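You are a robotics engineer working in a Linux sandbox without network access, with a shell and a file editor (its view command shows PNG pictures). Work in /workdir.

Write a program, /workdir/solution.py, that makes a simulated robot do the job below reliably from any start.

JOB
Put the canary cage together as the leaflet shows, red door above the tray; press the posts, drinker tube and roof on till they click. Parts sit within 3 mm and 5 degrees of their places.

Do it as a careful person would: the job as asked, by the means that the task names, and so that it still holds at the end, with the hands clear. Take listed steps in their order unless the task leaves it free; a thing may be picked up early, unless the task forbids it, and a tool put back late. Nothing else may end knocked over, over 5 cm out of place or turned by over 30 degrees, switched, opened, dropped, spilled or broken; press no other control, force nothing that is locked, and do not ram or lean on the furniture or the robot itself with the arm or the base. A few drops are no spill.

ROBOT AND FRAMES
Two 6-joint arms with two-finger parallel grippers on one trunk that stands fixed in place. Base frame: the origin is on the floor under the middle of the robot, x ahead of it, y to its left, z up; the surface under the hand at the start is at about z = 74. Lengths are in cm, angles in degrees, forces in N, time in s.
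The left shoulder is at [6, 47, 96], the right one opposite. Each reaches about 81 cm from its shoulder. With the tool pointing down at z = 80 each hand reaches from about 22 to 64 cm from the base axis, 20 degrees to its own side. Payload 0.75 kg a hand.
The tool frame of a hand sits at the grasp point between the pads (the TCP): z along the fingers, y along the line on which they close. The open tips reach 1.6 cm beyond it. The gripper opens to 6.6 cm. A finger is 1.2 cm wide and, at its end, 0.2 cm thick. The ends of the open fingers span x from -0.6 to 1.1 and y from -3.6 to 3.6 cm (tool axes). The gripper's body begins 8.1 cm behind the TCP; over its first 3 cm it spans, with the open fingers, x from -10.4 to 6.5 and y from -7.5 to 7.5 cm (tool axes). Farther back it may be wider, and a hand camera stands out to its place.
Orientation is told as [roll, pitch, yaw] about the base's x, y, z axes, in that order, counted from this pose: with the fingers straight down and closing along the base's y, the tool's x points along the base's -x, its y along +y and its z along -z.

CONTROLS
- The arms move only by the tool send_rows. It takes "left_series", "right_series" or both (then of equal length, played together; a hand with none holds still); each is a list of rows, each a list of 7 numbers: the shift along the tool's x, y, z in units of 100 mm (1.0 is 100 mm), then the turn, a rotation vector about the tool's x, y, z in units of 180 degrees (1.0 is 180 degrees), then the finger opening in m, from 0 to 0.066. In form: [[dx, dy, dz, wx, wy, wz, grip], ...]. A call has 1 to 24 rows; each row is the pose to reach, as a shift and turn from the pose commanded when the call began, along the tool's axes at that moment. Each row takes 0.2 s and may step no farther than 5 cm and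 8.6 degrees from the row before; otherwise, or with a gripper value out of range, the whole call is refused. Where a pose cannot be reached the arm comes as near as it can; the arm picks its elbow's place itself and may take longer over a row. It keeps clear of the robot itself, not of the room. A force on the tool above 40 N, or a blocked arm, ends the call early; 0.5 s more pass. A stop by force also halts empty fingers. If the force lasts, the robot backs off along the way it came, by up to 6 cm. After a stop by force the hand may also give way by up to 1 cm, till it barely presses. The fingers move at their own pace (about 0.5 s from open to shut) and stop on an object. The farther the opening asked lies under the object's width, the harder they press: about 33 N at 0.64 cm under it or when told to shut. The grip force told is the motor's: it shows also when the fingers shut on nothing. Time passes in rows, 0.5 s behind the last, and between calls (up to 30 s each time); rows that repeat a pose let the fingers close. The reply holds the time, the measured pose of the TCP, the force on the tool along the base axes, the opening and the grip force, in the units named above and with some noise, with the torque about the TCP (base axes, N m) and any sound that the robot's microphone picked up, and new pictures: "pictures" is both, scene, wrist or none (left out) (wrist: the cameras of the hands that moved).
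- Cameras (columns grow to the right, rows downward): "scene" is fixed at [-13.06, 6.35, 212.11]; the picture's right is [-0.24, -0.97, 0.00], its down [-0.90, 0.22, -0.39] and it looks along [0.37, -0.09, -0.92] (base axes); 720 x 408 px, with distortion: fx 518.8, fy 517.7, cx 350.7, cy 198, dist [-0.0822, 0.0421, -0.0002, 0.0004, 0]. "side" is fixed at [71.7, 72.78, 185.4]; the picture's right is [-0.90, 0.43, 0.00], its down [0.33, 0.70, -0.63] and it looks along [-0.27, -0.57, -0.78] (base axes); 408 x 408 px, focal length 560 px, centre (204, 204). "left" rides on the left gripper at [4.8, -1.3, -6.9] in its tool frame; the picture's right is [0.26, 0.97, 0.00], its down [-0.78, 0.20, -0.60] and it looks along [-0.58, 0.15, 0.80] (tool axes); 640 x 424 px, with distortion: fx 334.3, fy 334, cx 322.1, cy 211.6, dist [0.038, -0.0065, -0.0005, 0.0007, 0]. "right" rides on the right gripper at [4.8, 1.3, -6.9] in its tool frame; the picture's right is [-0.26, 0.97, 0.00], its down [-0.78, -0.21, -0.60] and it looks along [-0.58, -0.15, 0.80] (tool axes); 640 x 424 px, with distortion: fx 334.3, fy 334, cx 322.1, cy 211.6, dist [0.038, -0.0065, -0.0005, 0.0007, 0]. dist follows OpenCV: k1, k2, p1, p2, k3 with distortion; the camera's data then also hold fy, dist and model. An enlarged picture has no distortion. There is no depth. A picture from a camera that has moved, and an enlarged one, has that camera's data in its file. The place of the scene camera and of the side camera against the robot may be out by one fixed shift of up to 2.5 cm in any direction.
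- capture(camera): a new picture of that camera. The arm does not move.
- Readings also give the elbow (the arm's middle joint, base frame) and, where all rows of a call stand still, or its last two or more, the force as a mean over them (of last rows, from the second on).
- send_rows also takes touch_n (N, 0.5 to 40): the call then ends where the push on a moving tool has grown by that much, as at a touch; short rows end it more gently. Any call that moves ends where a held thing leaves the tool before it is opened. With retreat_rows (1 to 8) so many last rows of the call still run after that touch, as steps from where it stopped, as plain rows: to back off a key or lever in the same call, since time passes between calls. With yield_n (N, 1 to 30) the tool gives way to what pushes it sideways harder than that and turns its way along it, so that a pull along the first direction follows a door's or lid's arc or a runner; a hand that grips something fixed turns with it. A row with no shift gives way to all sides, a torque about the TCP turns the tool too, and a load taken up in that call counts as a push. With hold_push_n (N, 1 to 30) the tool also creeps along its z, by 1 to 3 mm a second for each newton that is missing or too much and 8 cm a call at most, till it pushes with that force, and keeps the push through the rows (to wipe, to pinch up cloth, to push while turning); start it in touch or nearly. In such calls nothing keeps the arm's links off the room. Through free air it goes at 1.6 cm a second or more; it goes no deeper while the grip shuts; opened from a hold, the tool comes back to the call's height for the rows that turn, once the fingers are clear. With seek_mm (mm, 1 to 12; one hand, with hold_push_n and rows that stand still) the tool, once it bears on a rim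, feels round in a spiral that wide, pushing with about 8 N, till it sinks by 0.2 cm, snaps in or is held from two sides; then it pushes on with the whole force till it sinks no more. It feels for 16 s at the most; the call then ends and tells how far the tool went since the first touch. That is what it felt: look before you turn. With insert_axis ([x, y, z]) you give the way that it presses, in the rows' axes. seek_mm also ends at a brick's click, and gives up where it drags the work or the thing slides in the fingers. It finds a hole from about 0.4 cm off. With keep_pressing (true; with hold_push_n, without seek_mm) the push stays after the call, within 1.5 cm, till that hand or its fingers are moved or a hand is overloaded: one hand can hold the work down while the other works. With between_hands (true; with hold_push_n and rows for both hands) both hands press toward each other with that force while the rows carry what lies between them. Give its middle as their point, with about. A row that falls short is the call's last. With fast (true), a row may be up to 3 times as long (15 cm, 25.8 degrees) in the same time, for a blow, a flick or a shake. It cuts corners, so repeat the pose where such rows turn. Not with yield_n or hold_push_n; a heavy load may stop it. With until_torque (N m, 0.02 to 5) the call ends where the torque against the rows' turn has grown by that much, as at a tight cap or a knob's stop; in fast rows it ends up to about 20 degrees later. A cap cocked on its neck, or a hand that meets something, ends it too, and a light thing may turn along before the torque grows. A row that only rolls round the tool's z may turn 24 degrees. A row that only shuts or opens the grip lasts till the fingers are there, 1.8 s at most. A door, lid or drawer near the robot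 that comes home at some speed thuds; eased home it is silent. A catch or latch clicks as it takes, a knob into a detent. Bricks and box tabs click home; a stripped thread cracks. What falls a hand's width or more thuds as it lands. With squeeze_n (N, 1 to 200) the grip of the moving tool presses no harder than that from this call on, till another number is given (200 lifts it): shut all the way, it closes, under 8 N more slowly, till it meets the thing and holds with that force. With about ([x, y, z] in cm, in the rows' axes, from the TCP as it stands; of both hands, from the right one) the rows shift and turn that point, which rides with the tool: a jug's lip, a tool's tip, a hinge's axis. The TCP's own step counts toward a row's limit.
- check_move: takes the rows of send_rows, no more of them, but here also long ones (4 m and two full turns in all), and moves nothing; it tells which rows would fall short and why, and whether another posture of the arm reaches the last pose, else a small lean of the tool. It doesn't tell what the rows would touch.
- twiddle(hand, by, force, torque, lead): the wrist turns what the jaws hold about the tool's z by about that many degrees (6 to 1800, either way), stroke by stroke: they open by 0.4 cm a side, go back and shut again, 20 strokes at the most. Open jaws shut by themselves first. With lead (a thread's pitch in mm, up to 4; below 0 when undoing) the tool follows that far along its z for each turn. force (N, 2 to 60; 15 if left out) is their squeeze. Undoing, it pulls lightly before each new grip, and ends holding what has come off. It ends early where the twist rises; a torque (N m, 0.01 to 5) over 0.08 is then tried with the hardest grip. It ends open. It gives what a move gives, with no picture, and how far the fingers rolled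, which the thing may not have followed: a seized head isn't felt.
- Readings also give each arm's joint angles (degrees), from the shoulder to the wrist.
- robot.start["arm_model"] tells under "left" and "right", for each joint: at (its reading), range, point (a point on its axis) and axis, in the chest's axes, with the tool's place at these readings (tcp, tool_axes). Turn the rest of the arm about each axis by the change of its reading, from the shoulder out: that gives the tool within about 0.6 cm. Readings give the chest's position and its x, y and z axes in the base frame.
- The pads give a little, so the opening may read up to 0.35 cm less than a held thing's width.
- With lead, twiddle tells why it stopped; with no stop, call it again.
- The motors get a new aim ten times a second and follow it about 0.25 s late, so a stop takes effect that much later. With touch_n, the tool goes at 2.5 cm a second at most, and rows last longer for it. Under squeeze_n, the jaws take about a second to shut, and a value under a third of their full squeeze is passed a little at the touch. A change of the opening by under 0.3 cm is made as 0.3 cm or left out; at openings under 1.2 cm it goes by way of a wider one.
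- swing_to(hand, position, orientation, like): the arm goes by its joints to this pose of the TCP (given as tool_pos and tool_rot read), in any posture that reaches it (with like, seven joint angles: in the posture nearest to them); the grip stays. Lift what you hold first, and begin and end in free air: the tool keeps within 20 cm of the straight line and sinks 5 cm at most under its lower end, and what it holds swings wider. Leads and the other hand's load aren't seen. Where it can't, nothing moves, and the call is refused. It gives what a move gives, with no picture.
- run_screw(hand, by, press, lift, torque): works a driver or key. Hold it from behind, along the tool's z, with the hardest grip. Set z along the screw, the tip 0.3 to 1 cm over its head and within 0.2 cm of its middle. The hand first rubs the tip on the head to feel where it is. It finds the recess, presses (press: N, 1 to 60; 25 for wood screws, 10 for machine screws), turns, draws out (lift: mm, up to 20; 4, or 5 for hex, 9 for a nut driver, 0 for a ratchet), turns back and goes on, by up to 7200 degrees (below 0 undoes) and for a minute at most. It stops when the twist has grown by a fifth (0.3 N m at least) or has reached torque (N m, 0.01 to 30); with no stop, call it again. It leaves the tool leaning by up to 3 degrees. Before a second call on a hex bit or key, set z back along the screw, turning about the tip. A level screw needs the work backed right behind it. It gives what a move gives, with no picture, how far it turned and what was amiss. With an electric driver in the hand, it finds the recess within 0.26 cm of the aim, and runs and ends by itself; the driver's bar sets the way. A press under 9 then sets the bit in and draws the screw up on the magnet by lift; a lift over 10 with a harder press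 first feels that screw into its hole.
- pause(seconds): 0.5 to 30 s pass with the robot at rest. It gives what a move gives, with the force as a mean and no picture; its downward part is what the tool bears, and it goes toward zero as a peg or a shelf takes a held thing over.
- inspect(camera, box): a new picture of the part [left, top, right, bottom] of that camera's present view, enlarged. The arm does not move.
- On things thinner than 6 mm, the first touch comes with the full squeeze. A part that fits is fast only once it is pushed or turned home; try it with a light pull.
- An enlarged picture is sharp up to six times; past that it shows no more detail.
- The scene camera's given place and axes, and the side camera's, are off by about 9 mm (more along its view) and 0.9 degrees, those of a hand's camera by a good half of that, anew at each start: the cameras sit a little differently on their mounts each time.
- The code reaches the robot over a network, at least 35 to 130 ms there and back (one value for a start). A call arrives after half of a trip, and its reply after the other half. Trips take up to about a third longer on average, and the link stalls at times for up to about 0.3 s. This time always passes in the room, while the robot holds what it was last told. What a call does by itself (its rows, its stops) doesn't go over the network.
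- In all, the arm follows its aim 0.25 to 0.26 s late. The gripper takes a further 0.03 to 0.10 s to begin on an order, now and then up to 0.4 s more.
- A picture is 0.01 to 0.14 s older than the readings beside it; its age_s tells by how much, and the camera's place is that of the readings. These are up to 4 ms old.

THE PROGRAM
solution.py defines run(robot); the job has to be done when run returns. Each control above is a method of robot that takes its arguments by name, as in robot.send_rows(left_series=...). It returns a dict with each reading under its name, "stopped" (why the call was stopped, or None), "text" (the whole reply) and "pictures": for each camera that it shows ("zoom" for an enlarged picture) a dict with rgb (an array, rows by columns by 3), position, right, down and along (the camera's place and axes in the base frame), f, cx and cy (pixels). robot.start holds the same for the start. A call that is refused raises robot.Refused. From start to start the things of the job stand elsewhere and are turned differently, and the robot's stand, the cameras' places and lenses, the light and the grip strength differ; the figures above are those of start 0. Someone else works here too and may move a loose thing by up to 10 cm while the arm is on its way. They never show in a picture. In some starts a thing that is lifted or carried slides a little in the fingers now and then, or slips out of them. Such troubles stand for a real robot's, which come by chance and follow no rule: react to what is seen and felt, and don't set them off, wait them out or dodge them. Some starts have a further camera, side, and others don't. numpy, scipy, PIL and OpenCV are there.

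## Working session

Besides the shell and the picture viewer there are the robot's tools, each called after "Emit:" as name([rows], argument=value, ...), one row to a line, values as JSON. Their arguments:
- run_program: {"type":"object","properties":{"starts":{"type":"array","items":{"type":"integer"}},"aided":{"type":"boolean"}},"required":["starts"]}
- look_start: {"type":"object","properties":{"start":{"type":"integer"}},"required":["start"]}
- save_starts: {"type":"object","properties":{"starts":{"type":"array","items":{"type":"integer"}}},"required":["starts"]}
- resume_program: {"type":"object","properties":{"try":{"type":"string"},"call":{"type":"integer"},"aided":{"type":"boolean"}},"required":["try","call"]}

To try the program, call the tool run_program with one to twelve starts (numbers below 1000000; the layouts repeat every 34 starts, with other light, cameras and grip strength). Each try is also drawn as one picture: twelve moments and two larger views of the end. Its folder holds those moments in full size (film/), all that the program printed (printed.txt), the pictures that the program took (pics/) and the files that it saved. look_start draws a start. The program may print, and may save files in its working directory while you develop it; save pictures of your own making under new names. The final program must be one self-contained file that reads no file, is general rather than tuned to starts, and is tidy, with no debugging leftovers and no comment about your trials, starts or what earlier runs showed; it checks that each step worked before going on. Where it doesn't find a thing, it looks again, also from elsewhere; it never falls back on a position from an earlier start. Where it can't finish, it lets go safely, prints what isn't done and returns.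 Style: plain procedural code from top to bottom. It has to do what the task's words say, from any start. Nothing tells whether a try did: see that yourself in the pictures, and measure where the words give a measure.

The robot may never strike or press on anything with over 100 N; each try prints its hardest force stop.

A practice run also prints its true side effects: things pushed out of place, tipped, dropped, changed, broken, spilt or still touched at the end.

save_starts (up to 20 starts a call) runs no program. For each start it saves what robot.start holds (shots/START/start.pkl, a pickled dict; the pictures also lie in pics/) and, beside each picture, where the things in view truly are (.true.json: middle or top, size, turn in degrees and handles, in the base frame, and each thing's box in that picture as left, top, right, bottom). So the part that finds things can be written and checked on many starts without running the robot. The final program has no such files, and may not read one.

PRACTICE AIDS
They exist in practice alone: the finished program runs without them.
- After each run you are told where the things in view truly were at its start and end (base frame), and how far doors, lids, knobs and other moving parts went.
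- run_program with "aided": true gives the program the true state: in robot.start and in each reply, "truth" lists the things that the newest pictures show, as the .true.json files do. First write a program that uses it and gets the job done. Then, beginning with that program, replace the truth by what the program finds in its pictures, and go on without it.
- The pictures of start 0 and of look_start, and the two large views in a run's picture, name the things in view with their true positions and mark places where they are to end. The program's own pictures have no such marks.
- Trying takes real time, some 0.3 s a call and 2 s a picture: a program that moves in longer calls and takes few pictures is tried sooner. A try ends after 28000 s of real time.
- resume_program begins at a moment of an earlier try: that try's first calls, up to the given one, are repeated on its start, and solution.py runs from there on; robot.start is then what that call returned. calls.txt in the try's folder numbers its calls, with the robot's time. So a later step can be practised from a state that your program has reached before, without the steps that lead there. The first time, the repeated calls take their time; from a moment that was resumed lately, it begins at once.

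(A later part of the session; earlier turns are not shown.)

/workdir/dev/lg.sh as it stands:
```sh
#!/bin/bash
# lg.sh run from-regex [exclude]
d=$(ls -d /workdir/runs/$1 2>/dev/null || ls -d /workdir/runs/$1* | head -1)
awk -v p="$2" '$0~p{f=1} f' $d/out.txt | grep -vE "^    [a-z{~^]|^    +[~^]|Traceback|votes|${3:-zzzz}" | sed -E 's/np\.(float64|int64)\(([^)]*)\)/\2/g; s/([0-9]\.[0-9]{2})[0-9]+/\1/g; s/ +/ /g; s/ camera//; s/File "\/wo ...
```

Emit:
run_program(starts=[149,151,153,154,155,158,159,160,163,166,167,168], aided=true)

```text
start 149: the program ran to its end; ended at 243 s after 127 calls; force stops 0; side effects: none; picture: runs/038_start149/film.png
truly, at the start (base frame, cm): cage base middle [30.8, -1.6, 76.3], turned 55.0 degrees; dirt tray middle [24.1, 33.1, 75.0], turned -90.0 degrees; floor grille middle [22.3, -29.4, 75.1], turned -84.0 degrees; door panel middle [48.6, 33.2, 81.5], turned -104.0 degrees; clip panel middle [51.6, 32.5, 81.5], turned 76.0 degrees; end panel middle [44.8, 41.6, 81.5], turned -104.0 degrees; end panel middle [41.3, 27.7, 81.5], turned -104.0 degrees; perch middle [34.2, -24.0, 75.8], turned -3.0 degrees; perch middle [37.8, -24.1, 75.8], turned -3.0 degrees; cuttlebone middle [49.2, -15.2, 77.5], turned -9.0 degrees; seed feeder middle [24.2, -50.8, 76.0], turned 93.0 degrees; seed feeder middle [31.3, -44.3, 76.0], turned 16.0 degrees; drinker foot middle [29.2, 19.0, 76.1], turned -87.0 degrees; corner post middle [52.7, 6.5, 83.0], turned -94.0 degrees; corner post middle [52.4, 1.5, 83.0], turned -94.0 degrees; corner post middle [52.0, -3.5, 83.0], turned -94.0 degrees
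truly, at the end (base frame, cm): cage base middle [30.7, -0.8, 76.3], turned 55.0 degrees; dirt tray middle [24.1, 33.1, 75.0], turned -90.0 degrees; floor grille middle [30.7, -0.9, 77.7], turned -125.0 degrees; door panel middle [48.6, 33.2, 81.5], turned -104.0 degrees; clip panel middle [51.6, 32.5, 81.5], turned 76.0 degrees; end panel middle [44.8, 41.6, 81.5], turned -104.0 degrees; end panel middle [41.3, 27.7, 81.5], turned -104.0 degrees; perch middle [34.2, -24.0, 75.8], turned -3.0 degrees; perch middle [37.8, -24.1, 75.8], turned -3.0 degrees; cuttlebone middle [49.2, -15.2, 77.5], turned -9.0 degrees; seed feeder middle [24.2, -50.8, 76.0], turned 93.0 degrees; seed feeder middle [31.3, -44.3, 76.0], turned 16.0 degrees; drinker foot middle [28.4, 47.8, 76.1], turned -21.0 degrees; corner post middle [52.7, 6.5, 83.0], turned -94.0 degrees; corner post middle [52.4, 1.5, 83.0], turned -94.0 degrees; corner post middle [52.0, -3.5, 83.0], turned -94.0 degrees
done 2 cpu 95 rss ['237356']

start 151: the program ran to its end; ended at 1173 s after 671 calls; force stops 0; side effects: none; picture: runs/038_start151/film.png
truly, at the start (base frame, cm): cage base middle [35.8, -19.3, 76.3], turned 171.0 degrees; dirt tray middle [37.8, 11.1, 75.0], turned -103.0 degrees; floor grille middle [30.1, -39.5, 75.1], turned -90.0 degrees; door panel middle [60.2, 16.6, 81.5], turned -106.0 degrees; clip panel middle [63.1, 15.7, 81.5], turned 74.0 degrees; end panel middle [56.7, 25.1, 81.5], turned -106.0 degrees; end panel middle [52.6, 11.3, 81.5], turned -106.0 degrees; perch middle [38.8, -38.5, 75.8], turned -4.0 degrees; perch middle [42.4, -38.7, 75.8], turned -4.0 degrees; cuttlebone middle [41.7, -61.0, 77.5], turned -149.0 degrees; seed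 feeder middle [25.0, -56.1, 76.0], turned 107.0 degrees; seed feeder middle [32.3, -67.5, 76.0], turned 175.0 degrees; drinker foot middle [36.2, 33.1, 76.1], turned 93.0 degrees; corner post middle [54.9, -7.1, 83.0], turned -84.0 degrees; corner post middle [55.4, -12.1, 83.0], turned -84.0 degrees; corner post middle [55.9, -17.0, 83.0], turned -84.0 degrees
truly, at the end (base frame, cm): cage base middle [33.8, -2.1, 76.3], turned -90.0 degrees; dirt tray middle [31.4, -2.2, 75.4], turned -90.0 degrees; floor grille middle [33.8, -2.0, 77.7], turned 90.0 degrees; door panel middle [28.2, -2.1, 85.5], turned -90.0 degrees; clip panel middle [39.0, -2.1, 85.5], turned 90.0 degrees; end panel middle [33.8, -12.1, 85.5], turned -180.0 degrees; end panel middle [33.7, 7.9, 85.5], turned 0.0 degrees; perch middle [33.7, 2.4, 85.6], turned -90.0 degrees; perch middle [33.7, -6.6, 85.6], turned -90.0 degrees; cuttlebone middle [38.9, -2.1, 86.9], turned 90.0 degrees; seed feeder middle [33.6, 9.3, 81.9], turned -180.0 degrees; seed feeder middle [33.7, -13.5, 81.9], turned 0.0 degrees; drinker foot middle [27.0, -9.3, 82.8], turned -90.0 degrees; corner post middle [27.8, -12.1, 85.3], turned -89.0 degrees; corner post middle [27.7, 7.9, 85.3], turned -90.0 degrees; corner post middle [39.8, -12.1, 85.3], turned -90.0 degrees
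done 23 cpu 348 rss ['267440']

start 153: the program ran to its end; ended at 1347 s after 765 calls; force stops 0; side effects: none; picture: runs/038_start153/film.png
truly, at the start (base frame, cm): cage base middle [45.0, -6.5, 76.3], turned -89.0 degrees; dirt tray middle [30.5, 22.9, 75.0], turned -80.0 degrees; floor grille middle [28.2, -29.9, 75.1], turned -95.0 degrees; door panel middle [51.5, 22.4, 81.5], turned -83.0 degrees; clip panel middle [54.6, 22.8, 81.5], turned 97.0 degrees; end panel middle [44.9, 28.8, 81.5], turned -83.0 degrees; end panel middle [46.8, 14.5, 81.5], turned -83.0 degrees; perch middle [37.7, -28.5, 75.8], turned 0.0 degrees; perch middle [41.3, -28.5, 75.8], turned 0.0 degrees; cuttlebone middle [30.2, -44.1, 77.5], turned -29.0 degrees; seed feeder middle [31.6, -52.1, 76.0], turned -158.0 degrees; seed feeder middle [41.5, -48.7, 76.0], turned -101.0 degrees; drinker foot middle [29.3, 3.2, 76.1], turned 172.0 degrees; corner post middle [58.9, 1.8, 83.0], turned -89.0 degrees; corner post middle [58.9, -3.2, 83.0], turned -89.0 degrees; corner post middle [59.0, -8.2, 83.0], turned -89.0 degrees
truly, at the end (base frame, cm): cage base middle [35.3, -2.0, 76.3], turned -86.0 degrees; dirt tray middle [32.9, -2.2, 75.4], turned -86.0 degrees; floor grille middle [35.3, -2.1, 77.7], turned 94.0 degrees; door panel middle [29.7, -2.5, 85.6], turned -86.0 degrees; clip panel middle [40.5, -1.7, 85.5], turned 94.0 degrees; end panel middle [36.0, -12.0, 85.5], turned -176.0 degrees; end panel middle [34.5, 8.0, 85.5], turned 4.0 degrees; perch middle [35.0, 2.4, 85.6], turned 95.0 degrees; perch middle [35.5, -6.6, 85.6], turned -86.0 degrees; cuttlebone middle [40.4, -1.6, 86.9], turned 94.0 degrees; seed feeder middle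 [36.1, -13.4, 81.9], turned 4.0 degrees; seed feeder middle [34.4, 9.4, 81.9], turned -176.0 degrees; drinker foot middle [29.1, -9.5, 82.8], turned -86.0 degrees; corner post middle [28.5, 7.5, 85.3], turned -86.0 degrees; corner post middle [30.0, -12.4, 85.3], turned 4.0 degrees; corner post middle [40.5, 8.4, 85.3], turned 5.0 degrees
done 23 cpu 362 rss ['278236']

start 154: the program ran to its end; ended at 1358 s after 797 calls; force stops 0; side effects: none; picture: runs/038_start154/film.png
truly, at the start (base frame, cm): cage base middle [44.1, -16.5, 76.3], turned -83.0 degrees; dirt tray middle [33.3, 16.3, 75.0], turned -80.0 degrees; floor grille middle [28.6, -43.4, 75.1], turned -99.0 degrees; door panel middle [62.7, 15.8, 81.5], turned -123.0 degrees; clip panel middle [65.3, 14.1, 81.5], turned 57.0 degrees; end panel middle [61.7, 25.0, 81.5], turned -123.0 degrees; end panel middle [53.9, 12.9, 81.5], turned -123.0 degrees; perch middle [39.5, -43.2, 75.8], turned 0.0 degrees; perch middle [43.1, -43.2, 75.8], turned 0.0 degrees; cuttlebone middle [34.4, -62.2, 77.5], turned 83.0 degrees; seed feeder middle [29.3, -24.7, 76.0], turned -21.0 degrees; seed feeder middle [40.9, -70.2, 76.0], turned 88.0 degrees; drinker foot middle [29.4, -3.6, 76.1], turned -147.0 degrees; corner post middle [56.7, -6.0, 83.0], turned -90.0 degrees; corner post middle [56.7, -11.0, 83.0], turned -90.0 degrees; corner post middle [56.7, -16.0, 83.0], turned -90.0 degrees
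truly, at the end (base frame, cm): cage base middle [33.2, -1.4, 76.3], turned -90.0 degrees; dirt tray middle [30.8, -1.5, 75.4], turned -90.0 degrees; floor grille middle [33.3, -1.4, 77.7], turned 90.0 degrees; door panel middle [27.6, -1.4, 85.6], turned -90.0 degrees; clip panel middle [38.4, -1.4, 85.5], turned 90.0 degrees; end panel middle [33.3, 8.6, 85.5], turned 180.0 degrees; end panel middle [33.2, -11.4, 85.5], turned 180.0 degrees; perch middle [33.1, 3.1, 85.6], turned 90.0 degrees; perch middle [33.0, -5.9, 85.6], turned -90.0 degrees; cuttlebone middle [38.3, -1.3, 86.9], turned -90.0 degrees; seed feeder middle [33.2, 10.0, 81.9], turned 180.0 degrees; seed feeder middle [33.2, -12.8, 81.9], turned 0.0 degrees; drinker foot middle [26.4, -8.6, 82.8], turned -90.0 degrees; corner post middle [27.2, -11.4, 85.3], turned -89.0 degrees; corner post middle [27.2, 8.6, 85.3], turned 180.0 degrees; corner post middle [39.2, -11.5, 85.3], turned -180.0 degrees
done 23 cpu 345 rss ['267020']

start 155: the program ran to its end; ended at 1259 s after 727 calls; force stops 0; side effects: none; picture: runs/038_start155/film.png
truly, at the start (base frame, cm): cage base middle [45.2, -0.8, 76.3], turned -86.0 degrees; dirt tray middle [35.4, 24.1, 75.0], turned -93.0 degrees; floor grille middle [28.2, -30.3, 75.1], turned -85.0 degrees; door panel middle [54.8, 28.3, 81.5], turned -96.0 degrees; clip panel middle [57.8, 28.0, 81.5], turned 84.0 degrees; end panel middle [49.9, 36.1, 81.5], turned -96.0 degrees; end panel middle [48.3, 21.8, 81.5], turned -96.0 degrees; perch middle [38.4, -29.5, 75.8], turned 7.0 degrees; perch middle [41.9, -29.1, 75.8], turned 7.0 degrees; cuttlebone middle [39.7, -49.9, 77.5], turned -45.0 degrees; seed feeder middle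 [31.3, -46.1, 76.0], turned 165.0 degrees; seed feeder middle [30.6, -2.4, 76.0], turned 179.0 degrees; drinker foot middle [24.3, -6.2, 76.1], turned -157.0 degrees; corner post middle [61.4, 3.7, 83.0], turned -93.0 degrees; corner post middle [61.2, -1.3, 83.0], turned -93.0 degrees; corner post middle [60.9, -6.3, 83.0], turned -93.0 degrees
truly, at the end (base frame, cm): cage base middle [33.2, -2.2, 76.3], turned -90.0 degrees; dirt tray middle [30.6, -2.2, 75.4], turned -90.0 degrees; floor grille middle [33.3, -2.1, 77.7], turned 90.0 degrees; door panel middle [27.6, -2.1, 85.6], turned -90.0 degrees; clip panel middle [38.4, -2.3, 85.5], turned 90.0 degrees; end panel middle [33.1, -12.2, 85.5], turned 180.0 degrees; end panel middle [33.3, 7.8, 85.5], turned 180.0 degrees; perch middle [33.3, 2.3, 85.6], turned 89.0 degrees; perch middle [33.2, -6.7, 85.6], turned -91.0 degrees; cuttlebone middle [38.3, -2.2, 86.9], turned 90.0 degrees; seed feeder middle [33.4, 9.2, 81.9], turned 180.0 degrees; seed feeder middle [33.1, -13.6, 81.9], turned 0.0 degrees; drinker foot middle [26.4, -9.4, 82.8], turned -90.0 degrees; corner post middle [27.1, -12.2, 85.3], turned -180.0 degrees; corner post middle [27.3, 7.8, 85.3], turned -90.0 degrees; corner post middle [39.3, 7.8, 85.3], turned 0.0 degrees
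done 23 cpu 339 rss ['267944']

start 158: the program ran to its end; ended at 1357 s after 778 calls; force stops 0; side effects: none; picture: runs/038_start158/film.png
truly, at the start (base frame, cm): cage base middle [40.0, 5.0, 76.3], turned -90.0 degrees; dirt tray middle [25.7, 29.5, 75.0], turned -88.0 degrees; floor grille middle [21.5, -18.2, 75.1], turned -89.0 degrees; door panel middle [43.6, 40.3, 81.5], turned -89.0 degrees; clip panel middle [46.7, 40.4, 81.5], turned 91.0 degrees; end panel middle [37.7, 47.4, 81.5], turned -89.0 degrees; end panel middle [38.0, 33.0, 81.5], turned -89.0 degrees; perch middle [33.3, -16.6, 75.8], turned -4.0 degrees; perch middle [36.8, -16.8, 75.8], turned -4.0 degrees; cuttlebone middle [28.3, -31.6, 77.5], turned -88.0 degrees; seed feeder middle [23.2, -40.9, 76.0], turned -63.0 degrees; seed feeder middle [22.8, -33.2, 76.0], turned -96.0 degrees; drinker foot middle [65.2, 17.3, 76.1], turned 104.0 degrees; corner post middle [54.5, 14.7, 83.0], turned -95.0 degrees; corner post middle [54.1, 9.7, 83.0], turned -95.0 degrees; corner post middle [53.6, 4.7, 83.0], turned -95.0 degrees
truly, at the end (base frame, cm): cage base middle [34.4, 4.6, 76.3], turned -89.0 degrees; dirt tray middle [32.0, 4.6, 75.4], turned -89.0 degrees; floor grille middle [34.5, 4.5, 77.7], turned 91.0 degrees; door panel middle [28.8, 4.5, 85.5], turned -89.0 degrees; clip panel middle [39.7, 4.6, 85.5], turned 91.0 degrees; end panel middle [34.6, -5.4, 85.5], turned -179.0 degrees; end panel middle [34.1, 14.6, 85.5], turned -179.0 degrees; perch middle [34.4, 9.1, 85.6], turned -89.0 degrees; perch middle [34.5, 0.1, 85.6], turned -89.0 degrees; cuttlebone middle [39.6, 4.7, 86.9], turned 91.0 degrees; seed feeder middle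 [34.6, -6.8, 81.9], turned 1.0 degrees; seed feeder middle [34.3, 16.0, 81.9], turned -179.0 degrees; drinker foot middle [27.8, -2.6, 82.8], turned -89.0 degrees; corner post middle [40.2, 14.7, 85.3], turned 1.0 degrees; corner post middle [40.6, -5.3, 85.3], turned -89.0 degrees; corner post middle [28.2, 14.5, 85.3], turned -89.0 degrees
done 23 cpu 354 rss ['269496']

start 159: the program ran to its end; ended at 1303 s after 731 calls; force stops 0; side effects: none; picture: runs/038_start159/film.png
truly, at the start (base frame, cm): cage base middle [49.1, -12.5, 76.3], turned -87.0 degrees; dirt tray middle [41.0, 22.4, 75.0], turned -98.0 degrees; floor grille middle [33.6, -42.2, 75.1], turned -96.0 degrees; door panel middle [66.0, 15.5, 81.5], turned -94.0 degrees; clip panel middle [69.1, 15.3, 81.5], turned 86.0 degrees; end panel middle [60.8, 23.1, 81.5], turned -94.0 degrees; end panel middle [59.8, 8.8, 81.5], turned -94.0 degrees; perch middle [42.4, -38.2, 75.8], turned 1.0 degrees; perch middle [46.0, -38.1, 75.8], turned 1.0 degrees; cuttlebone middle [36.7, -16.7, 77.5], turned 41.0 degrees; seed feeder middle [52.1, -64.1, 76.0], turned -89.0 degrees; seed feeder middle [40.0, -68.3, 76.0], turned -105.0 degrees; drinker foot middle [36.8, -24.5, 76.1], turned 142.0 degrees; corner post middle [62.5, -7.7, 83.0], turned -95.0 degrees; corner post middle [62.1, -12.7, 83.0], turned -95.0 degrees; corner post middle [61.6, -17.7, 83.0], turned -95.0 degrees
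truly, at the end (base frame, cm): cage base middle [33.9, 4.0, 76.3], turned -89.0 degrees; dirt tray middle [31.5, 4.0, 75.4], turned -89.0 degrees; floor grille middle [33.9, 4.1, 77.7], turned 91.0 degrees; door panel middle [28.3, 3.9, 85.5], turned -90.0 degrees; clip panel middle [39.1, 4.1, 85.5], turned 91.0 degrees; end panel middle [34.1, -6.0, 85.5], turned -179.0 degrees; end panel middle [33.8, 14.0, 85.5], turned 1.0 degrees; perch middle [33.7, 8.4, 85.6], turned -89.0 degrees; perch middle [33.9, -0.5, 85.6], turned -89.0 degrees; cuttlebone middle [39.0, 4.0, 86.9], turned -89.0 degrees; seed feeder middle [34.0, -7.4, 81.9], turned 1.0 degrees; seed feeder middle [33.8, 15.5, 81.9], turned -179.0 degrees; drinker foot middle [27.2, -3.3, 82.8], turned -90.0 degrees; corner post middle [28.0, -6.0, 85.3], turned 2.0 degrees; corner post middle [39.8, 14.1, 85.3], turned 1.0 degrees; corner post middle [40.0, -5.9, 85.3], turned -88.0 degrees
done 23 cpu 344 rss ['263852']

start 160: the program ran to its end; ended at 1296 s after 736 calls; force stops 0; side effects: none; picture: runs/038_start160/film.png
truly, at the start (base frame, cm): cage base middle [39.6, -5.4, 76.3], turned -93.0 degrees; dirt tray middle [29.0, 29.5, 75.0], turned -92.0 degrees; floor grille middle [29.8, -40.8, 75.1], turned -90.0 degrees; door panel middle [58.6, 27.0, 81.5], turned -113.0 degrees; clip panel middle [61.4, 25.8, 81.5], turned 67.0 degrees; end panel middle [56.1, 35.9, 81.5], turned -113.0 degrees; end panel middle [50.5, 22.6, 81.5], turned -113.0 degrees; perch middle [37.8, -31.5, 75.8], turned 1.0 degrees; perch middle [41.4, -31.5, 75.8], turned 1.0 degrees; cuttlebone middle [50.8, -16.4, 77.5], turned -86.0 degrees; seed feeder middle [36.2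, -58.5, 76.0], turned -127.0 degrees; seed feeder middle [27.2, -55.7, 76.0], turned -156.0 degrees; drinker foot middle [31.4, 12.9, 76.1], turned -70.0 degrees; corner post middle [54.1, 8.0, 83.0], turned -78.0 degrees; corner post middle [55.2, 3.1, 83.0], turned -78.0 degrees; corner post middle [56.3, -1.8, 83.0], turned -78.0 degrees
truly, at the end (base frame, cm): cage base middle [33.8, -2.3, 76.3], turned -90.0 degrees; dirt tray middle [31.4, -2.3, 75.4], turned -90.0 degrees; floor grille middle [33.9, -2.4, 77.7], turned 90.0 degrees; door panel middle [28.2, -2.2, 85.6], turned -90.0 degrees; clip panel middle [39.1, -2.4, 85.5], turned 90.0 degrees; end panel middle [33.9, -12.3, 85.5], turned 0.0 degrees; end panel middle [33.8, 7.7, 85.5], turned 180.0 degrees; perch middle [33.8, 2.1, 85.6], turned -91.0 degrees; perch middle [33.8, -6.8, 85.6], turned -91.0 degrees; cuttlebone middle [39.0, -2.3, 86.9], turned -90.0 degrees; seed feeder middle [33.8, -13.7, 81.9], turned 0.0 degrees; seed feeder middle [33.9, 9.1, 81.9], turned 180.0 degrees; drinker foot middle [27.1, -9.5, 82.8], turned -90.0 degrees; corner post middle [39.9, 7.6, 85.3], turned -91.0 degrees; corner post middle [27.9, 7.7, 85.3], turned 0.0 degrees; corner post middle [27.8, -12.3, 85.3], turned -90.0 degrees
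done 23 cpu 354 rss ['264888']

start 163: the program ran to its end; ended at 1284 s after 721 calls; force stops 0; side effects: none; picture: runs/038_start163/film.png
truly, at the start (base frame, cm): cage base middle [34.8, -14.0, 76.3], turned -16.0 degrees; dirt tray middle [26.2, 18.2, 75.0], turned -81.0 degrees; floor grille middle [21.4, -36.1, 75.1], turned -91.0 degrees; door panel middle [50.2, 21.4, 81.5], turned -108.0 degrees; clip panel middle [53.1, 20.5, 81.5], turned 72.0 degrees; end panel middle [47.0, 30.1, 81.5], turned -108.0 degrees; end panel middle [42.5, 16.4, 81.5], turned -108.0 degrees; perch middle [33.2, -34.4, 75.8], turned 8.0 degrees; perch middle [36.8, -33.9, 75.8], turned 8.0 degrees; cuttlebone middle [24.8, -60.3, 77.5], turned 30.0 degrees; seed feeder middle [23.6, -52.3, 76.0], turned 8.0 degrees; seed feeder middle [35.3, -59.1, 76.0], turned 178.0 degrees; drinker foot middle [24.1, 3.5, 76.1], turned 164.0 degrees; corner post middle [56.6, 2.7, 83.0], turned -96.0 degrees; corner post middle [56.0, -2.3, 83.0], turned -96.0 degrees; corner post middle [55.5, -7.2, 83.0], turned -96.0 degrees
truly, at the end (base frame, cm): cage base middle [33.2, -2.2, 76.3], turned -101.0 degrees; dirt tray middle [30.9, -1.6, 75.4], turned -101.0 degrees; floor grille middle [33.3, -2.2, 77.7], turned 79.0 degrees; door panel middle [27.7, -1.1, 85.6], turned -101.0 degrees; clip panel middle [38.4, -3.1, 85.5], turned 79.0 degrees; end panel middle [31.5, -12.0, 85.5], turned 169.0 degrees; end panel middle [35.1, 7.6, 85.5], turned -11.0 degrees; perch middle [32.3, -6.5, 85.6], turned -101.0 degrees; perch middle [34.0, 2.4, 85.6], turned -101.0 degrees; cuttlebone middle [38.4, -3.1, 86.9], turned -101.0 degrees; seed feeder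 middle [35.4, 9.0, 81.9], turned 169.0 degrees; seed feeder middle [31.3, -13.4, 81.9], turned -11.0 degrees; drinker foot middle [25.3, -8.0, 82.8], turned -101.0 degrees; corner post middle [29.2, 8.8, 85.3], turned -104.0 degrees; corner post middle [25.5, -10.9, 85.3], turned 171.0 degrees; corner post middle [37.3, -13.1, 85.3], turned -102.0 degrees
done 23 cpu 336 rss ['274776']

start 166: the program ran to its end; ended at 1340 s after 752 calls; force stops 0; side effects: none; picture: runs/038_start166/film.png
truly, at the start (base frame, cm): cage base middle [39.6, 3.8, 76.3], turned -92.0 degrees; dirt tray middle [25.8, 33.3, 75.0], turned -91.0 degrees; floor grille middle [23.7, -2.2, 75.1], turned 90.0 degrees; door panel middle [48.9, 31.4, 81.5], turned -102.0 degrees; clip panel middle [51.9, 30.8, 81.5], turned 78.0 degrees; end panel middle [44.7, 39.6, 81.5], turned -102.0 degrees; end panel middle [41.8, 25.5, 81.5], turned -102.0 degrees; perch middle [32.2, -28.4, 75.8], turned 3.0 degrees; perch middle [35.8, -28.2, 75.8], turned 3.0 degrees; cuttlebone middle [36.7, -12.4, 77.5], turned 6.0 degrees; seed feeder middle [29.7, -47.6, 76.0], turned 63.0 degrees; seed feeder middle [46.4, -49.0, 76.0], turned -68.0 degrees; drinker foot middle [53.1, 10.9, 76.1], turned -153.0 degrees; corner post middle [55.4, 3.6, 83.0], turned -95.0 degrees; corner post middle [54.9, -1.3, 83.0], turned -95.0 degrees; corner post middle [54.5, -6.3, 83.0], turned -95.0 degrees
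truly, at the end (base frame, cm): cage base middle [33.6, -2.1, 76.3], turned -89.0 degrees; dirt tray middle [31.2, -2.1, 75.4], turned -89.0 degrees; floor grille middle [33.6, -2.1, 77.7], turned -89.0 degrees; door panel middle [28.0, -2.2, 85.6], turned -89.0 degrees; clip panel middle [38.8, -2.0, 85.5], turned 91.0 degrees; end panel middle [33.7, -12.2, 85.5], turned 1.0 degrees; end panel middle [33.5, 7.9, 85.5], turned -179.0 degrees; perch middle [33.7, -6.5, 85.6], turned -89.0 degrees; perch middle [33.7, 2.4, 85.6], turned -89.0 degrees; cuttlebone middle [38.7, -1.9, 86.9], turned -89.0 degrees; seed feeder middle [33.6, 9.3, 81.9], turned -179.0 degrees; seed feeder middle [33.8, -13.6, 81.9], turned 1.0 degrees; drinker foot middle [27.0, -9.4, 82.8], turned -89.0 degrees; corner post middle [27.5, 7.8, 85.3], turned -180.0 degrees; corner post middle [27.7, -12.2, 85.3], turned -90.0 degrees; corner post middle [39.7, -12.1, 85.3], turned -179.0 degrees
done 23 cpu 342 rss ['266800']

start 167: the program ran to its end; ended at 1144 s after 702 calls; force stops 0; side effects: none; picture: runs/038_start167/film.png
truly, at the start (base frame, cm): cage base middle [46.9, -6.3, 76.3], turned -91.0 degrees; dirt tray middle [36.1, 23.3, 75.0], turned -90.0 degrees; floor grille middle [32.0, -36.0, 75.1], turned -89.0 degrees; door panel middle [56.3, 22.6, 81.5], turned -103.0 degrees; clip panel middle [59.3, 21.9, 81.5], turned 77.0 degrees; end panel middle [52.3, 30.9, 81.5], turned -103.0 degrees; end panel middle [49.1, 16.8, 81.5], turned -103.0 degrees; perch middle [42.0, -27.1, 75.8], turned 2.0 degrees; perch middle [45.6, -27.0, 75.8], turned 2.0 degrees; cuttlebone middle [32.6, -14.3, 77.5], turned 64.0 degrees; seed feeder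 middle [37.7, -53.6, 76.0], turned -165.0 degrees; seed feeder middle [58.5, -57.5, 76.0], turned -89.0 degrees; drinker foot middle [60.0, 4.2, 76.1], turned -90.0 degrees; corner post middle [60.0, -5.1, 83.0], turned -93.0 degrees; corner post middle [59.7, -10.1, 83.0], turned -93.0 degrees; corner post middle [59.5, -15.1, 83.0], turned -93.0 degrees
truly, at the end (base frame, cm): cage base middle [34.5, -2.4, 76.3], turned -90.0 degrees; dirt tray middle [32.1, -2.4, 75.4], turned -90.0 degrees; floor grille middle [34.4, -2.5, 77.7], turned 90.0 degrees; door panel middle [28.9, -2.4, 85.6], turned -90.0 degrees; clip panel middle [39.7, -2.5, 85.5], turned 90.0 degrees; end panel middle [34.5, -12.4, 85.5], turned 0.0 degrees; end panel middle [34.5, 7.6, 85.5], turned 180.0 degrees; perch middle [34.4, 2.1, 85.6], turned -91.0 degrees; perch middle [34.3, -7.0, 85.6], turned -90.0 degrees; cuttlebone middle [39.6, -2.4, 86.9], turned -90.0 degrees; seed feeder middle [34.6, 9.0, 81.9], turned 180.0 degrees; seed feeder middle [34.5, -13.9, 81.9], turned 0.0 degrees; drinker foot middle [27.7, -9.5, 82.8], turned -90.0 degrees; corner post middle [28.5, -12.4, 85.3], turned -88.0 degrees; corner post middle [28.5, 7.6, 85.3], turned 179.0 degrees; corner post middle [40.5, -12.4, 85.3], turned -180.0 degrees
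done 23 cpu 321 rss ['268188']

start 168: the program ran to its end; ended at 1148 s after 692 calls; force stops 0; side effects: none; picture: runs/038_start168/film.png
truly, at the start (base frame, cm): cage base middle [40.5, -1.0, 76.3], turned -83.0 degrees; dirt tray middle [29.8, 26.6, 75.0], turned -91.0 degrees; floor grille middle [27.4, -27.0, 75.1], turned -84.0 degrees; door panel middle [48.7, 32.7, 81.5], turned -91.0 degrees; clip panel middle [51.8, 32.6, 81.5], turned 89.0 degrees; end panel middle [43.1, 40.0, 81.5], turned -91.0 degrees; end panel middle [42.8, 25.6, 81.5], turned -91.0 degrees; perch middle [40.6, -23.5, 75.8], turned 1.0 degrees; perch middle [44.2, -23.4, 75.8], turned 1.0 degrees; cuttlebone middle [43.5, -49.3, 77.5], turned -11.0 degrees; seed feeder middle [34.2, -50.0, 76.0], turned 171.0 degrees; seed feeder middle [43.6, -41.4, 76.0], turned 135.0 degrees; drinker foot middle [69.0, 24.5, 76.1], turned -90.0 degrees; corner post middle [60.7, 7.3, 83.0], turned -96.0 degrees; corner post middle [60.1, 2.3, 83.0], turned -96.0 degrees; corner post middle [59.6, -2.6, 83.0], turned -96.0 degrees
truly, at the end (base frame, cm): cage base middle [34.4, -0.5, 76.3], turned -91.0 degrees; dirt tray middle [32.0, -0.4, 75.4], turned -91.0 degrees; floor grille middle [34.5, -0.6, 77.7], turned 89.0 degrees; door panel middle [28.8, -0.5, 85.6], turned -91.0 degrees; clip panel middle [39.6, -0.6, 85.5], turned 89.0 degrees; end panel middle [34.3, -10.5, 85.5], turned 179.0 degrees; end panel middle [34.6, 9.5, 85.5], turned 179.0 degrees; perch middle [34.3, 3.9, 85.6], turned -91.0 degrees; perch middle [34.3, -5.0, 85.6], turned -91.0 degrees; cuttlebone middle [39.6, -0.6, 86.9], turned -91.0 degrees; seed feeder middle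 [34.4, -12.0, 81.9], turned -1.0 degrees; seed feeder middle [34.6, 10.9, 81.9], turned 179.0 degrees; drinker foot middle [27.6, -7.7, 82.8], turned -91.0 degrees; corner post middle [40.5, 9.4, 85.3], turned -92.0 degrees; corner post middle [28.5, 9.6, 85.3], turned 180.0 degrees; corner post middle [28.3, -10.4, 85.3], turned -180.0 degrees
done 23 cpu 316 rss ['267288']
```

```bash
cd /workdir/dev; cat drops.json; ./lg.sh 038_start149 "STEP 1" | tail -60
```

```text
{"149":["~"],"151":["~"],"153":["~","^door panel"],"154":["^clip panel","^end panel"]}
 174.4 settle left 0.14
 176.1 grip left tube width 2.61 of 2.78 off [ 0.02 -0.07 -0.12 -0.06 -0.09 -0.16]
 177.4 sight left tube: share 0.92 d2 0.5 [-0. 0.06 0.1 0.1 0.2 0.02]
 177.4 plan tube {'cost': inf}
 177.4 == checkpoint trouble cpu 74
tray: the arms can't bring the tube to its place; trying again
 181.8 sight scene roof: share 0.82 d2 0.2 [-0. 0.02 0.08 -0.03 0. -0. ]
 181.8 sight scene feeder 1: share 0.64 d2 0.3 [ 0.03 -0.01 -0.2 -0.03 0.03 0.01]
 181.8 sight scene feeder 2: share 0.71 d2 0.1 [-0.01 -0.01 -0.11 0.01 0.04 0.03]
 181.8 sight scene cuttlebone: share 0.92 d2 0.1 [ 0.02 0.02 0.08 0.04 0.01 -0.06]
 181.8 sight scene base: share 0.82 d2 0.5 [-0.04 -0.03 0.09 0.02 0.02 -0.01]
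 181.8 sight scene tray: share 0.67 d2 0.0 [-0.03 0. -0.04 -0.01 0.01 0. ]
 181.8 sight scene foot: share 0.76 d2 0.7 [-0.01 0.34 -0.26 -0.05 -0.01 -0.08]
 181.8 plan tube {'cost': 4.94, 'hand': 'left', 'hold': 0.0, 'stop': array([39. , 50.5, 75.4]), 'new hold': 0.6}
 192.9 sight left tube: share 0.90 d2 0.7 [ 0.24 0.11 -0.03 0.25 0.11 0.05]
 192.9 plan foot {'cost': inf}
 192.9 == checkpoint trouble cpu 78
tray: the arms can't bring the foot to its place; trying again
 198.4 sight scene roof: share 0.82 d2 0.1 [-0. 0.02 0.07 -0.03 -0. -0. ]
 198.4 sight scene feeder 1: share 0.64 d2 0.2 [ 0.02 -0.01 -0.16 -0.02 0.01 -0.01]
 198.4 sight scene feeder 2: share 0.72 d2 0.1 [-0.01 -0.01 -0.11 0.01 0.03 0.01]
 198.4 sight scene cuttlebone: share 0.93 d2 0.0 [ 0.02 0.02 0.07 0.02 -0. -0.03]
 198.4 sight scene base: share 0.82 d2 0.2 [-0.03 -0.02 0.09 0.01 0.01 0. ]
 198.4 sight scene tray: share 0.67 d2 0.0 [-0.03 0. -0.04 -0.01 0.01 -0.01]
 198.4 sight scene tube: share 0.83 d2 0.9 [-0.24 -0.3 -0.26 -0. -0.11 -0.01]
 205.2 spot scene foot [0.73]
 205.2 sight scene foot: share 0.74 d2 0.3 [-0.02 0.14 -0.28 0.07 0.06 0. ]
 205.2 plan tube {'cost': inf}
 205.2 == checkpoint trouble cpu 83
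tray: the arms can't bring the tube to its place; trying again
 216.2 sight scene roof: share 0.83 d2 0.2 [-0. 0.02 0.07 -0.03 0. -0.01]
 216.2 sight scene feeder 1: share 0.63 d2 0.2 [ 0.02 -0.01 -0.19 -0.02 0.01 -0. ]
 216.2 sight scene feeder 2: share 0.70 d2 0.2 [-0.01 -0.01 -0.05 0.04 0.05 0.05]
 216.2 sight scene cuttlebone: share 0.93 d2 0.1 [ 0.02 0.02 0.07 0.04 0. -0.05]
 216.2 sight scene base: share 0.82 d2 0.2 [-0.04 -0.01 0.09 0.01 0.01 0.01]
 216.2 sight scene tray: share 0.67 d2 0.0 [-0.03 0. -0.04 -0.01 0.01 -0. ]
 216.2 sight scene foot: share 0.77 d2 0.3 [-0.06 0.21 -0.26 -0.04 -0.02 -0.13]
 223.0 spot scene tube [0.86]
 223.0 sight scene tube: share 0.86 d2 0.2 [-0.04 -0.29 -0.02 0. 0.01 -0.02]
 223.0 plan foot {'cost': inf}
 223.0 == checkpoint trouble cpu 89
tray: the arms can't bring the foot to its place; trying again
 234.9 sight scene roof: share 0.83 d2 0.2 [-0. 0.02 0.07 -0.02 0. -0.01]
 234.9 sight scene feeder 1: share 0.64 d2 0.2 [ 0.03 -0.02 -0.24 -0.01 0.02 -0.02]
 234.9 sight scene feeder 2: share 0.71 d2 0.2 [-0. -0. -0.02 0.05 0.06 0.05]
 234.9 sight scene cuttlebone: share 0.93 d2 0.1 [ 0.02 0.02 0.07 0.03 0. -0.04]
 234.9 sight scene base: share 0.82 d2 0.2 [-0.03 -0.01 0.08 0.01 0.01 0. ]
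 234.9 sight scene tray: share 0.67 d2 0.0 [-0.03 0. -0.04 -0.01 0.01 -0. ]
 234.9 sight scene tube: share 0.83 d2 0.3 [-0.27 -0.33 -0.11 -0.01 -0.08 -0. ]
 241.8 spot scene foot [0.74]
 241.8 sight scene foot: share 0.74 d2 0.4 [-0.03 0.16 -0.31 0.07 0.06 0.08]
 241.8 plan tube {'cost': inf}
 241.8 == checkpoint trouble cpu 95
 dv.py", line 143, in dev_run
 m_run.py", line 148, in do_step
 m_run.py", line 143, in do_step
 k_sites.py", line 134, in clear_around
 l_seat.py", line 320, in set_aside
 j_hands.py", line 147, in fetch
dv.OutOfReach: the arms can't bring the tube to its place
```

```bash
cd /workdir/dev; python fin.py 038; grep -c "trying again" ../runs/038_*/printed.txt; wc -l src/*
```

```text
038_start149 trouble.pkl 
038_start151 s23.pkl tray 0.11/0/0 gril 0.10/0/0 pane 0.05/0/0 pane 0.07/0/0 pane 0.05/0/0 pane 0.11/0/0 perc 0.10/0/0 perc 0.10/0/0 cutt 0.11/0/0 feed 0.21/0/2 feed 0.11/0/2 foot 0.10/0/2 post 0.05/1/0 post 0.11/0/0 post 0.05/0/0
038_start153 s23.pkl tray 0.06/0/0 gril 0.10/0/0 pane 0.12/0/0 pane 0.09/0/0 pane 0.06/0/0 pane 0.12/0/0 perc 0.09/1/3 perc 0.16/0/3 cutt 0.11/0/0 feed 0.02/0/2 feed 0.10/0/2 foot 0.12/0/2 post 0.14/0/0 post 0.05/0/0 post 0.10/1/0
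038_start154 s23.pkl tray 0.11/0/0 gril 0.10/0/0 pane 0.05/0/0 pane 0.07/0/0 pane 0.11/0/0 pane 0.05/0/0 perc 0.10/0/0 perc 0.20/0/0 cutt 0.15/0/0 feed 0.05/0/2 feed 0.05/0/2 foot 0.10/0/2 post 0.05/1/0 post 0.05/0/0 post 0.11/0/0
038_start155 s23.pkl tray 0.21/0/0 gril 0.14/0/0 pane 0.11/0/0 pane 0.12/0/0 pane 0.11/0/1 pane 0.11/0/1 perc 0.10/-1/0 perc 0.00/-1/30 cutt 0.11/0/1 feed 0.21/0/2 feed 0.11/0/2 foot 0.10/0/2 post 0.11/0/0 post 0.11/0/0 post 0.11/0/0
038_start158 s23.pkl tray 0.07/0/0 gril 0.14/0/0 pane 0.05/0/0 pane 0.12/0/0 pane 0.06/0/0 pane 0.14/0/0 perc 0.08/0/1 perc 0.02/0/0 cutt 0.05/0/0 feed 0.05/0/2 feed 0.11/0/2 foot 0.09/0/2 post 0.06/0/0 post 0.06/0/0 post 0.06/0/0
038_start159 s23.pkl tray 0.07/0/0 gril 0.10/0/0 pane 0.05/-1/0 pane 0.07/0/0 pane 0.06/0/0 pane 0.09/0/1 perc 0.16/0/30 perc 0.08/0/3 cutt 0.14/0/0 feed 0.11/0/1 feed 0.11/0/2 foot 0.13/-1/2 post 0.14/1/0 post 0.09/0/0 post 0.09/1/0
038_start160 s23.pkl tray 0.05/0/0 gril 0.14/0/0 pane 0.11/0/1 pane 0.12/0/0 pane 0.11/0/1 pane 0.05/0/0 perc 0.10/-1/0 perc 0.00/-1/2 cutt 0.05/0/0 feed 0.05/0/2 feed 0.11/0/2 foot 0.03/0/2 post 0.15/-1/0 post 0.11/0/0 post 0.05/0/0
038_start163 s23.pkl tray 0.16/0/0 gril 0.10/0/0 pane 0.06/0/0 pane 0.12/0/0 pane 0.21/0/0 pane 0.05/0/0 perc 0.12/0/1 perc 0.19/0/0 cutt 0.14/0/0 feed 0.04/0/2 feed 0.29/0/2 foot 0.06/0/2 post 0.07/-3/0 post 0.11/2/0 post 0.14/-1/0
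038_start166 s23.pkl tray 0.07/0/0 gril 0.00/0/0 pane 0.05/0/0 pane 0.07/0/0 pane 0.14/0/0 pane 0.09/0/1 perc 0.10/0/0 perc 0.18/0/0 cutt 0.16/0/0 feed 0.21/0/2 feed 0.05/0/1 foot 0.03/0/2 post 0.09/-1/0 post 0.09/-1/0 post 0.14/0/0
038_start167 s23.pkl tray 0.05/0/0 gril 0.14/0/0 pane 0.05/0/0 pane 0.12/0/0 pane 0.05/0/0 pane 0.05/0/0 perc 0.10/-1/1 perc 0.22/0/1 cutt 0.11/0/0 feed 0.11/0/1 feed 0.05/0/2 foot 0.12/0/2 post 0.05/2/0 post 0.05/-1/0 post 0.05/0/0
038_start168 s23.pkl tray 0.08/0/0 gril 0.14/0/0 pane 0.11/0/1 pane 0.07/0/0 pane 0.09/0/0 pane 0.06/0/0 perc 0.20/0/30 perc 0.02/0/0 cutt 0.05/0/0 feed 0.21/0/1 feed 0.05/0/2 foot 0.15/0/2 post 0.09/-1/0 post 0.09/1/0 post 0.09/1/0
../runs/038_start149/printed.txt:0
../runs/038_start151/printed.txt:0
../runs/038_start153/printed.txt:0
../runs/038_start154/printed.txt:0
../runs/038_start155/printed.txt:0
../runs/038_start158/printed.txt:0
../runs/038_start159/printed.txt:0
../runs/038_start160/printed.txt:0
../runs/038_start163/printed.txt:0
../runs/038_start166/printed.txt:0
../runs/038_start167/printed.txt:0
../runs/038_start168/printed.txt:0
   246 src/a_geom.py
   145 src/b_shapes.py
   208 src/c_vision.py
    87 src/d_arm.py
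   124 src/e_belief.py
   276 src/f_motion.py
   219 src/g_look.py
   278 src/h_survey.py
   326 src/i_plan.py
   185 src/j_hands.py
   210 src/k_sites.py
   327 src/l_seat.py
   170 src/m_run.py
  2801 total
```

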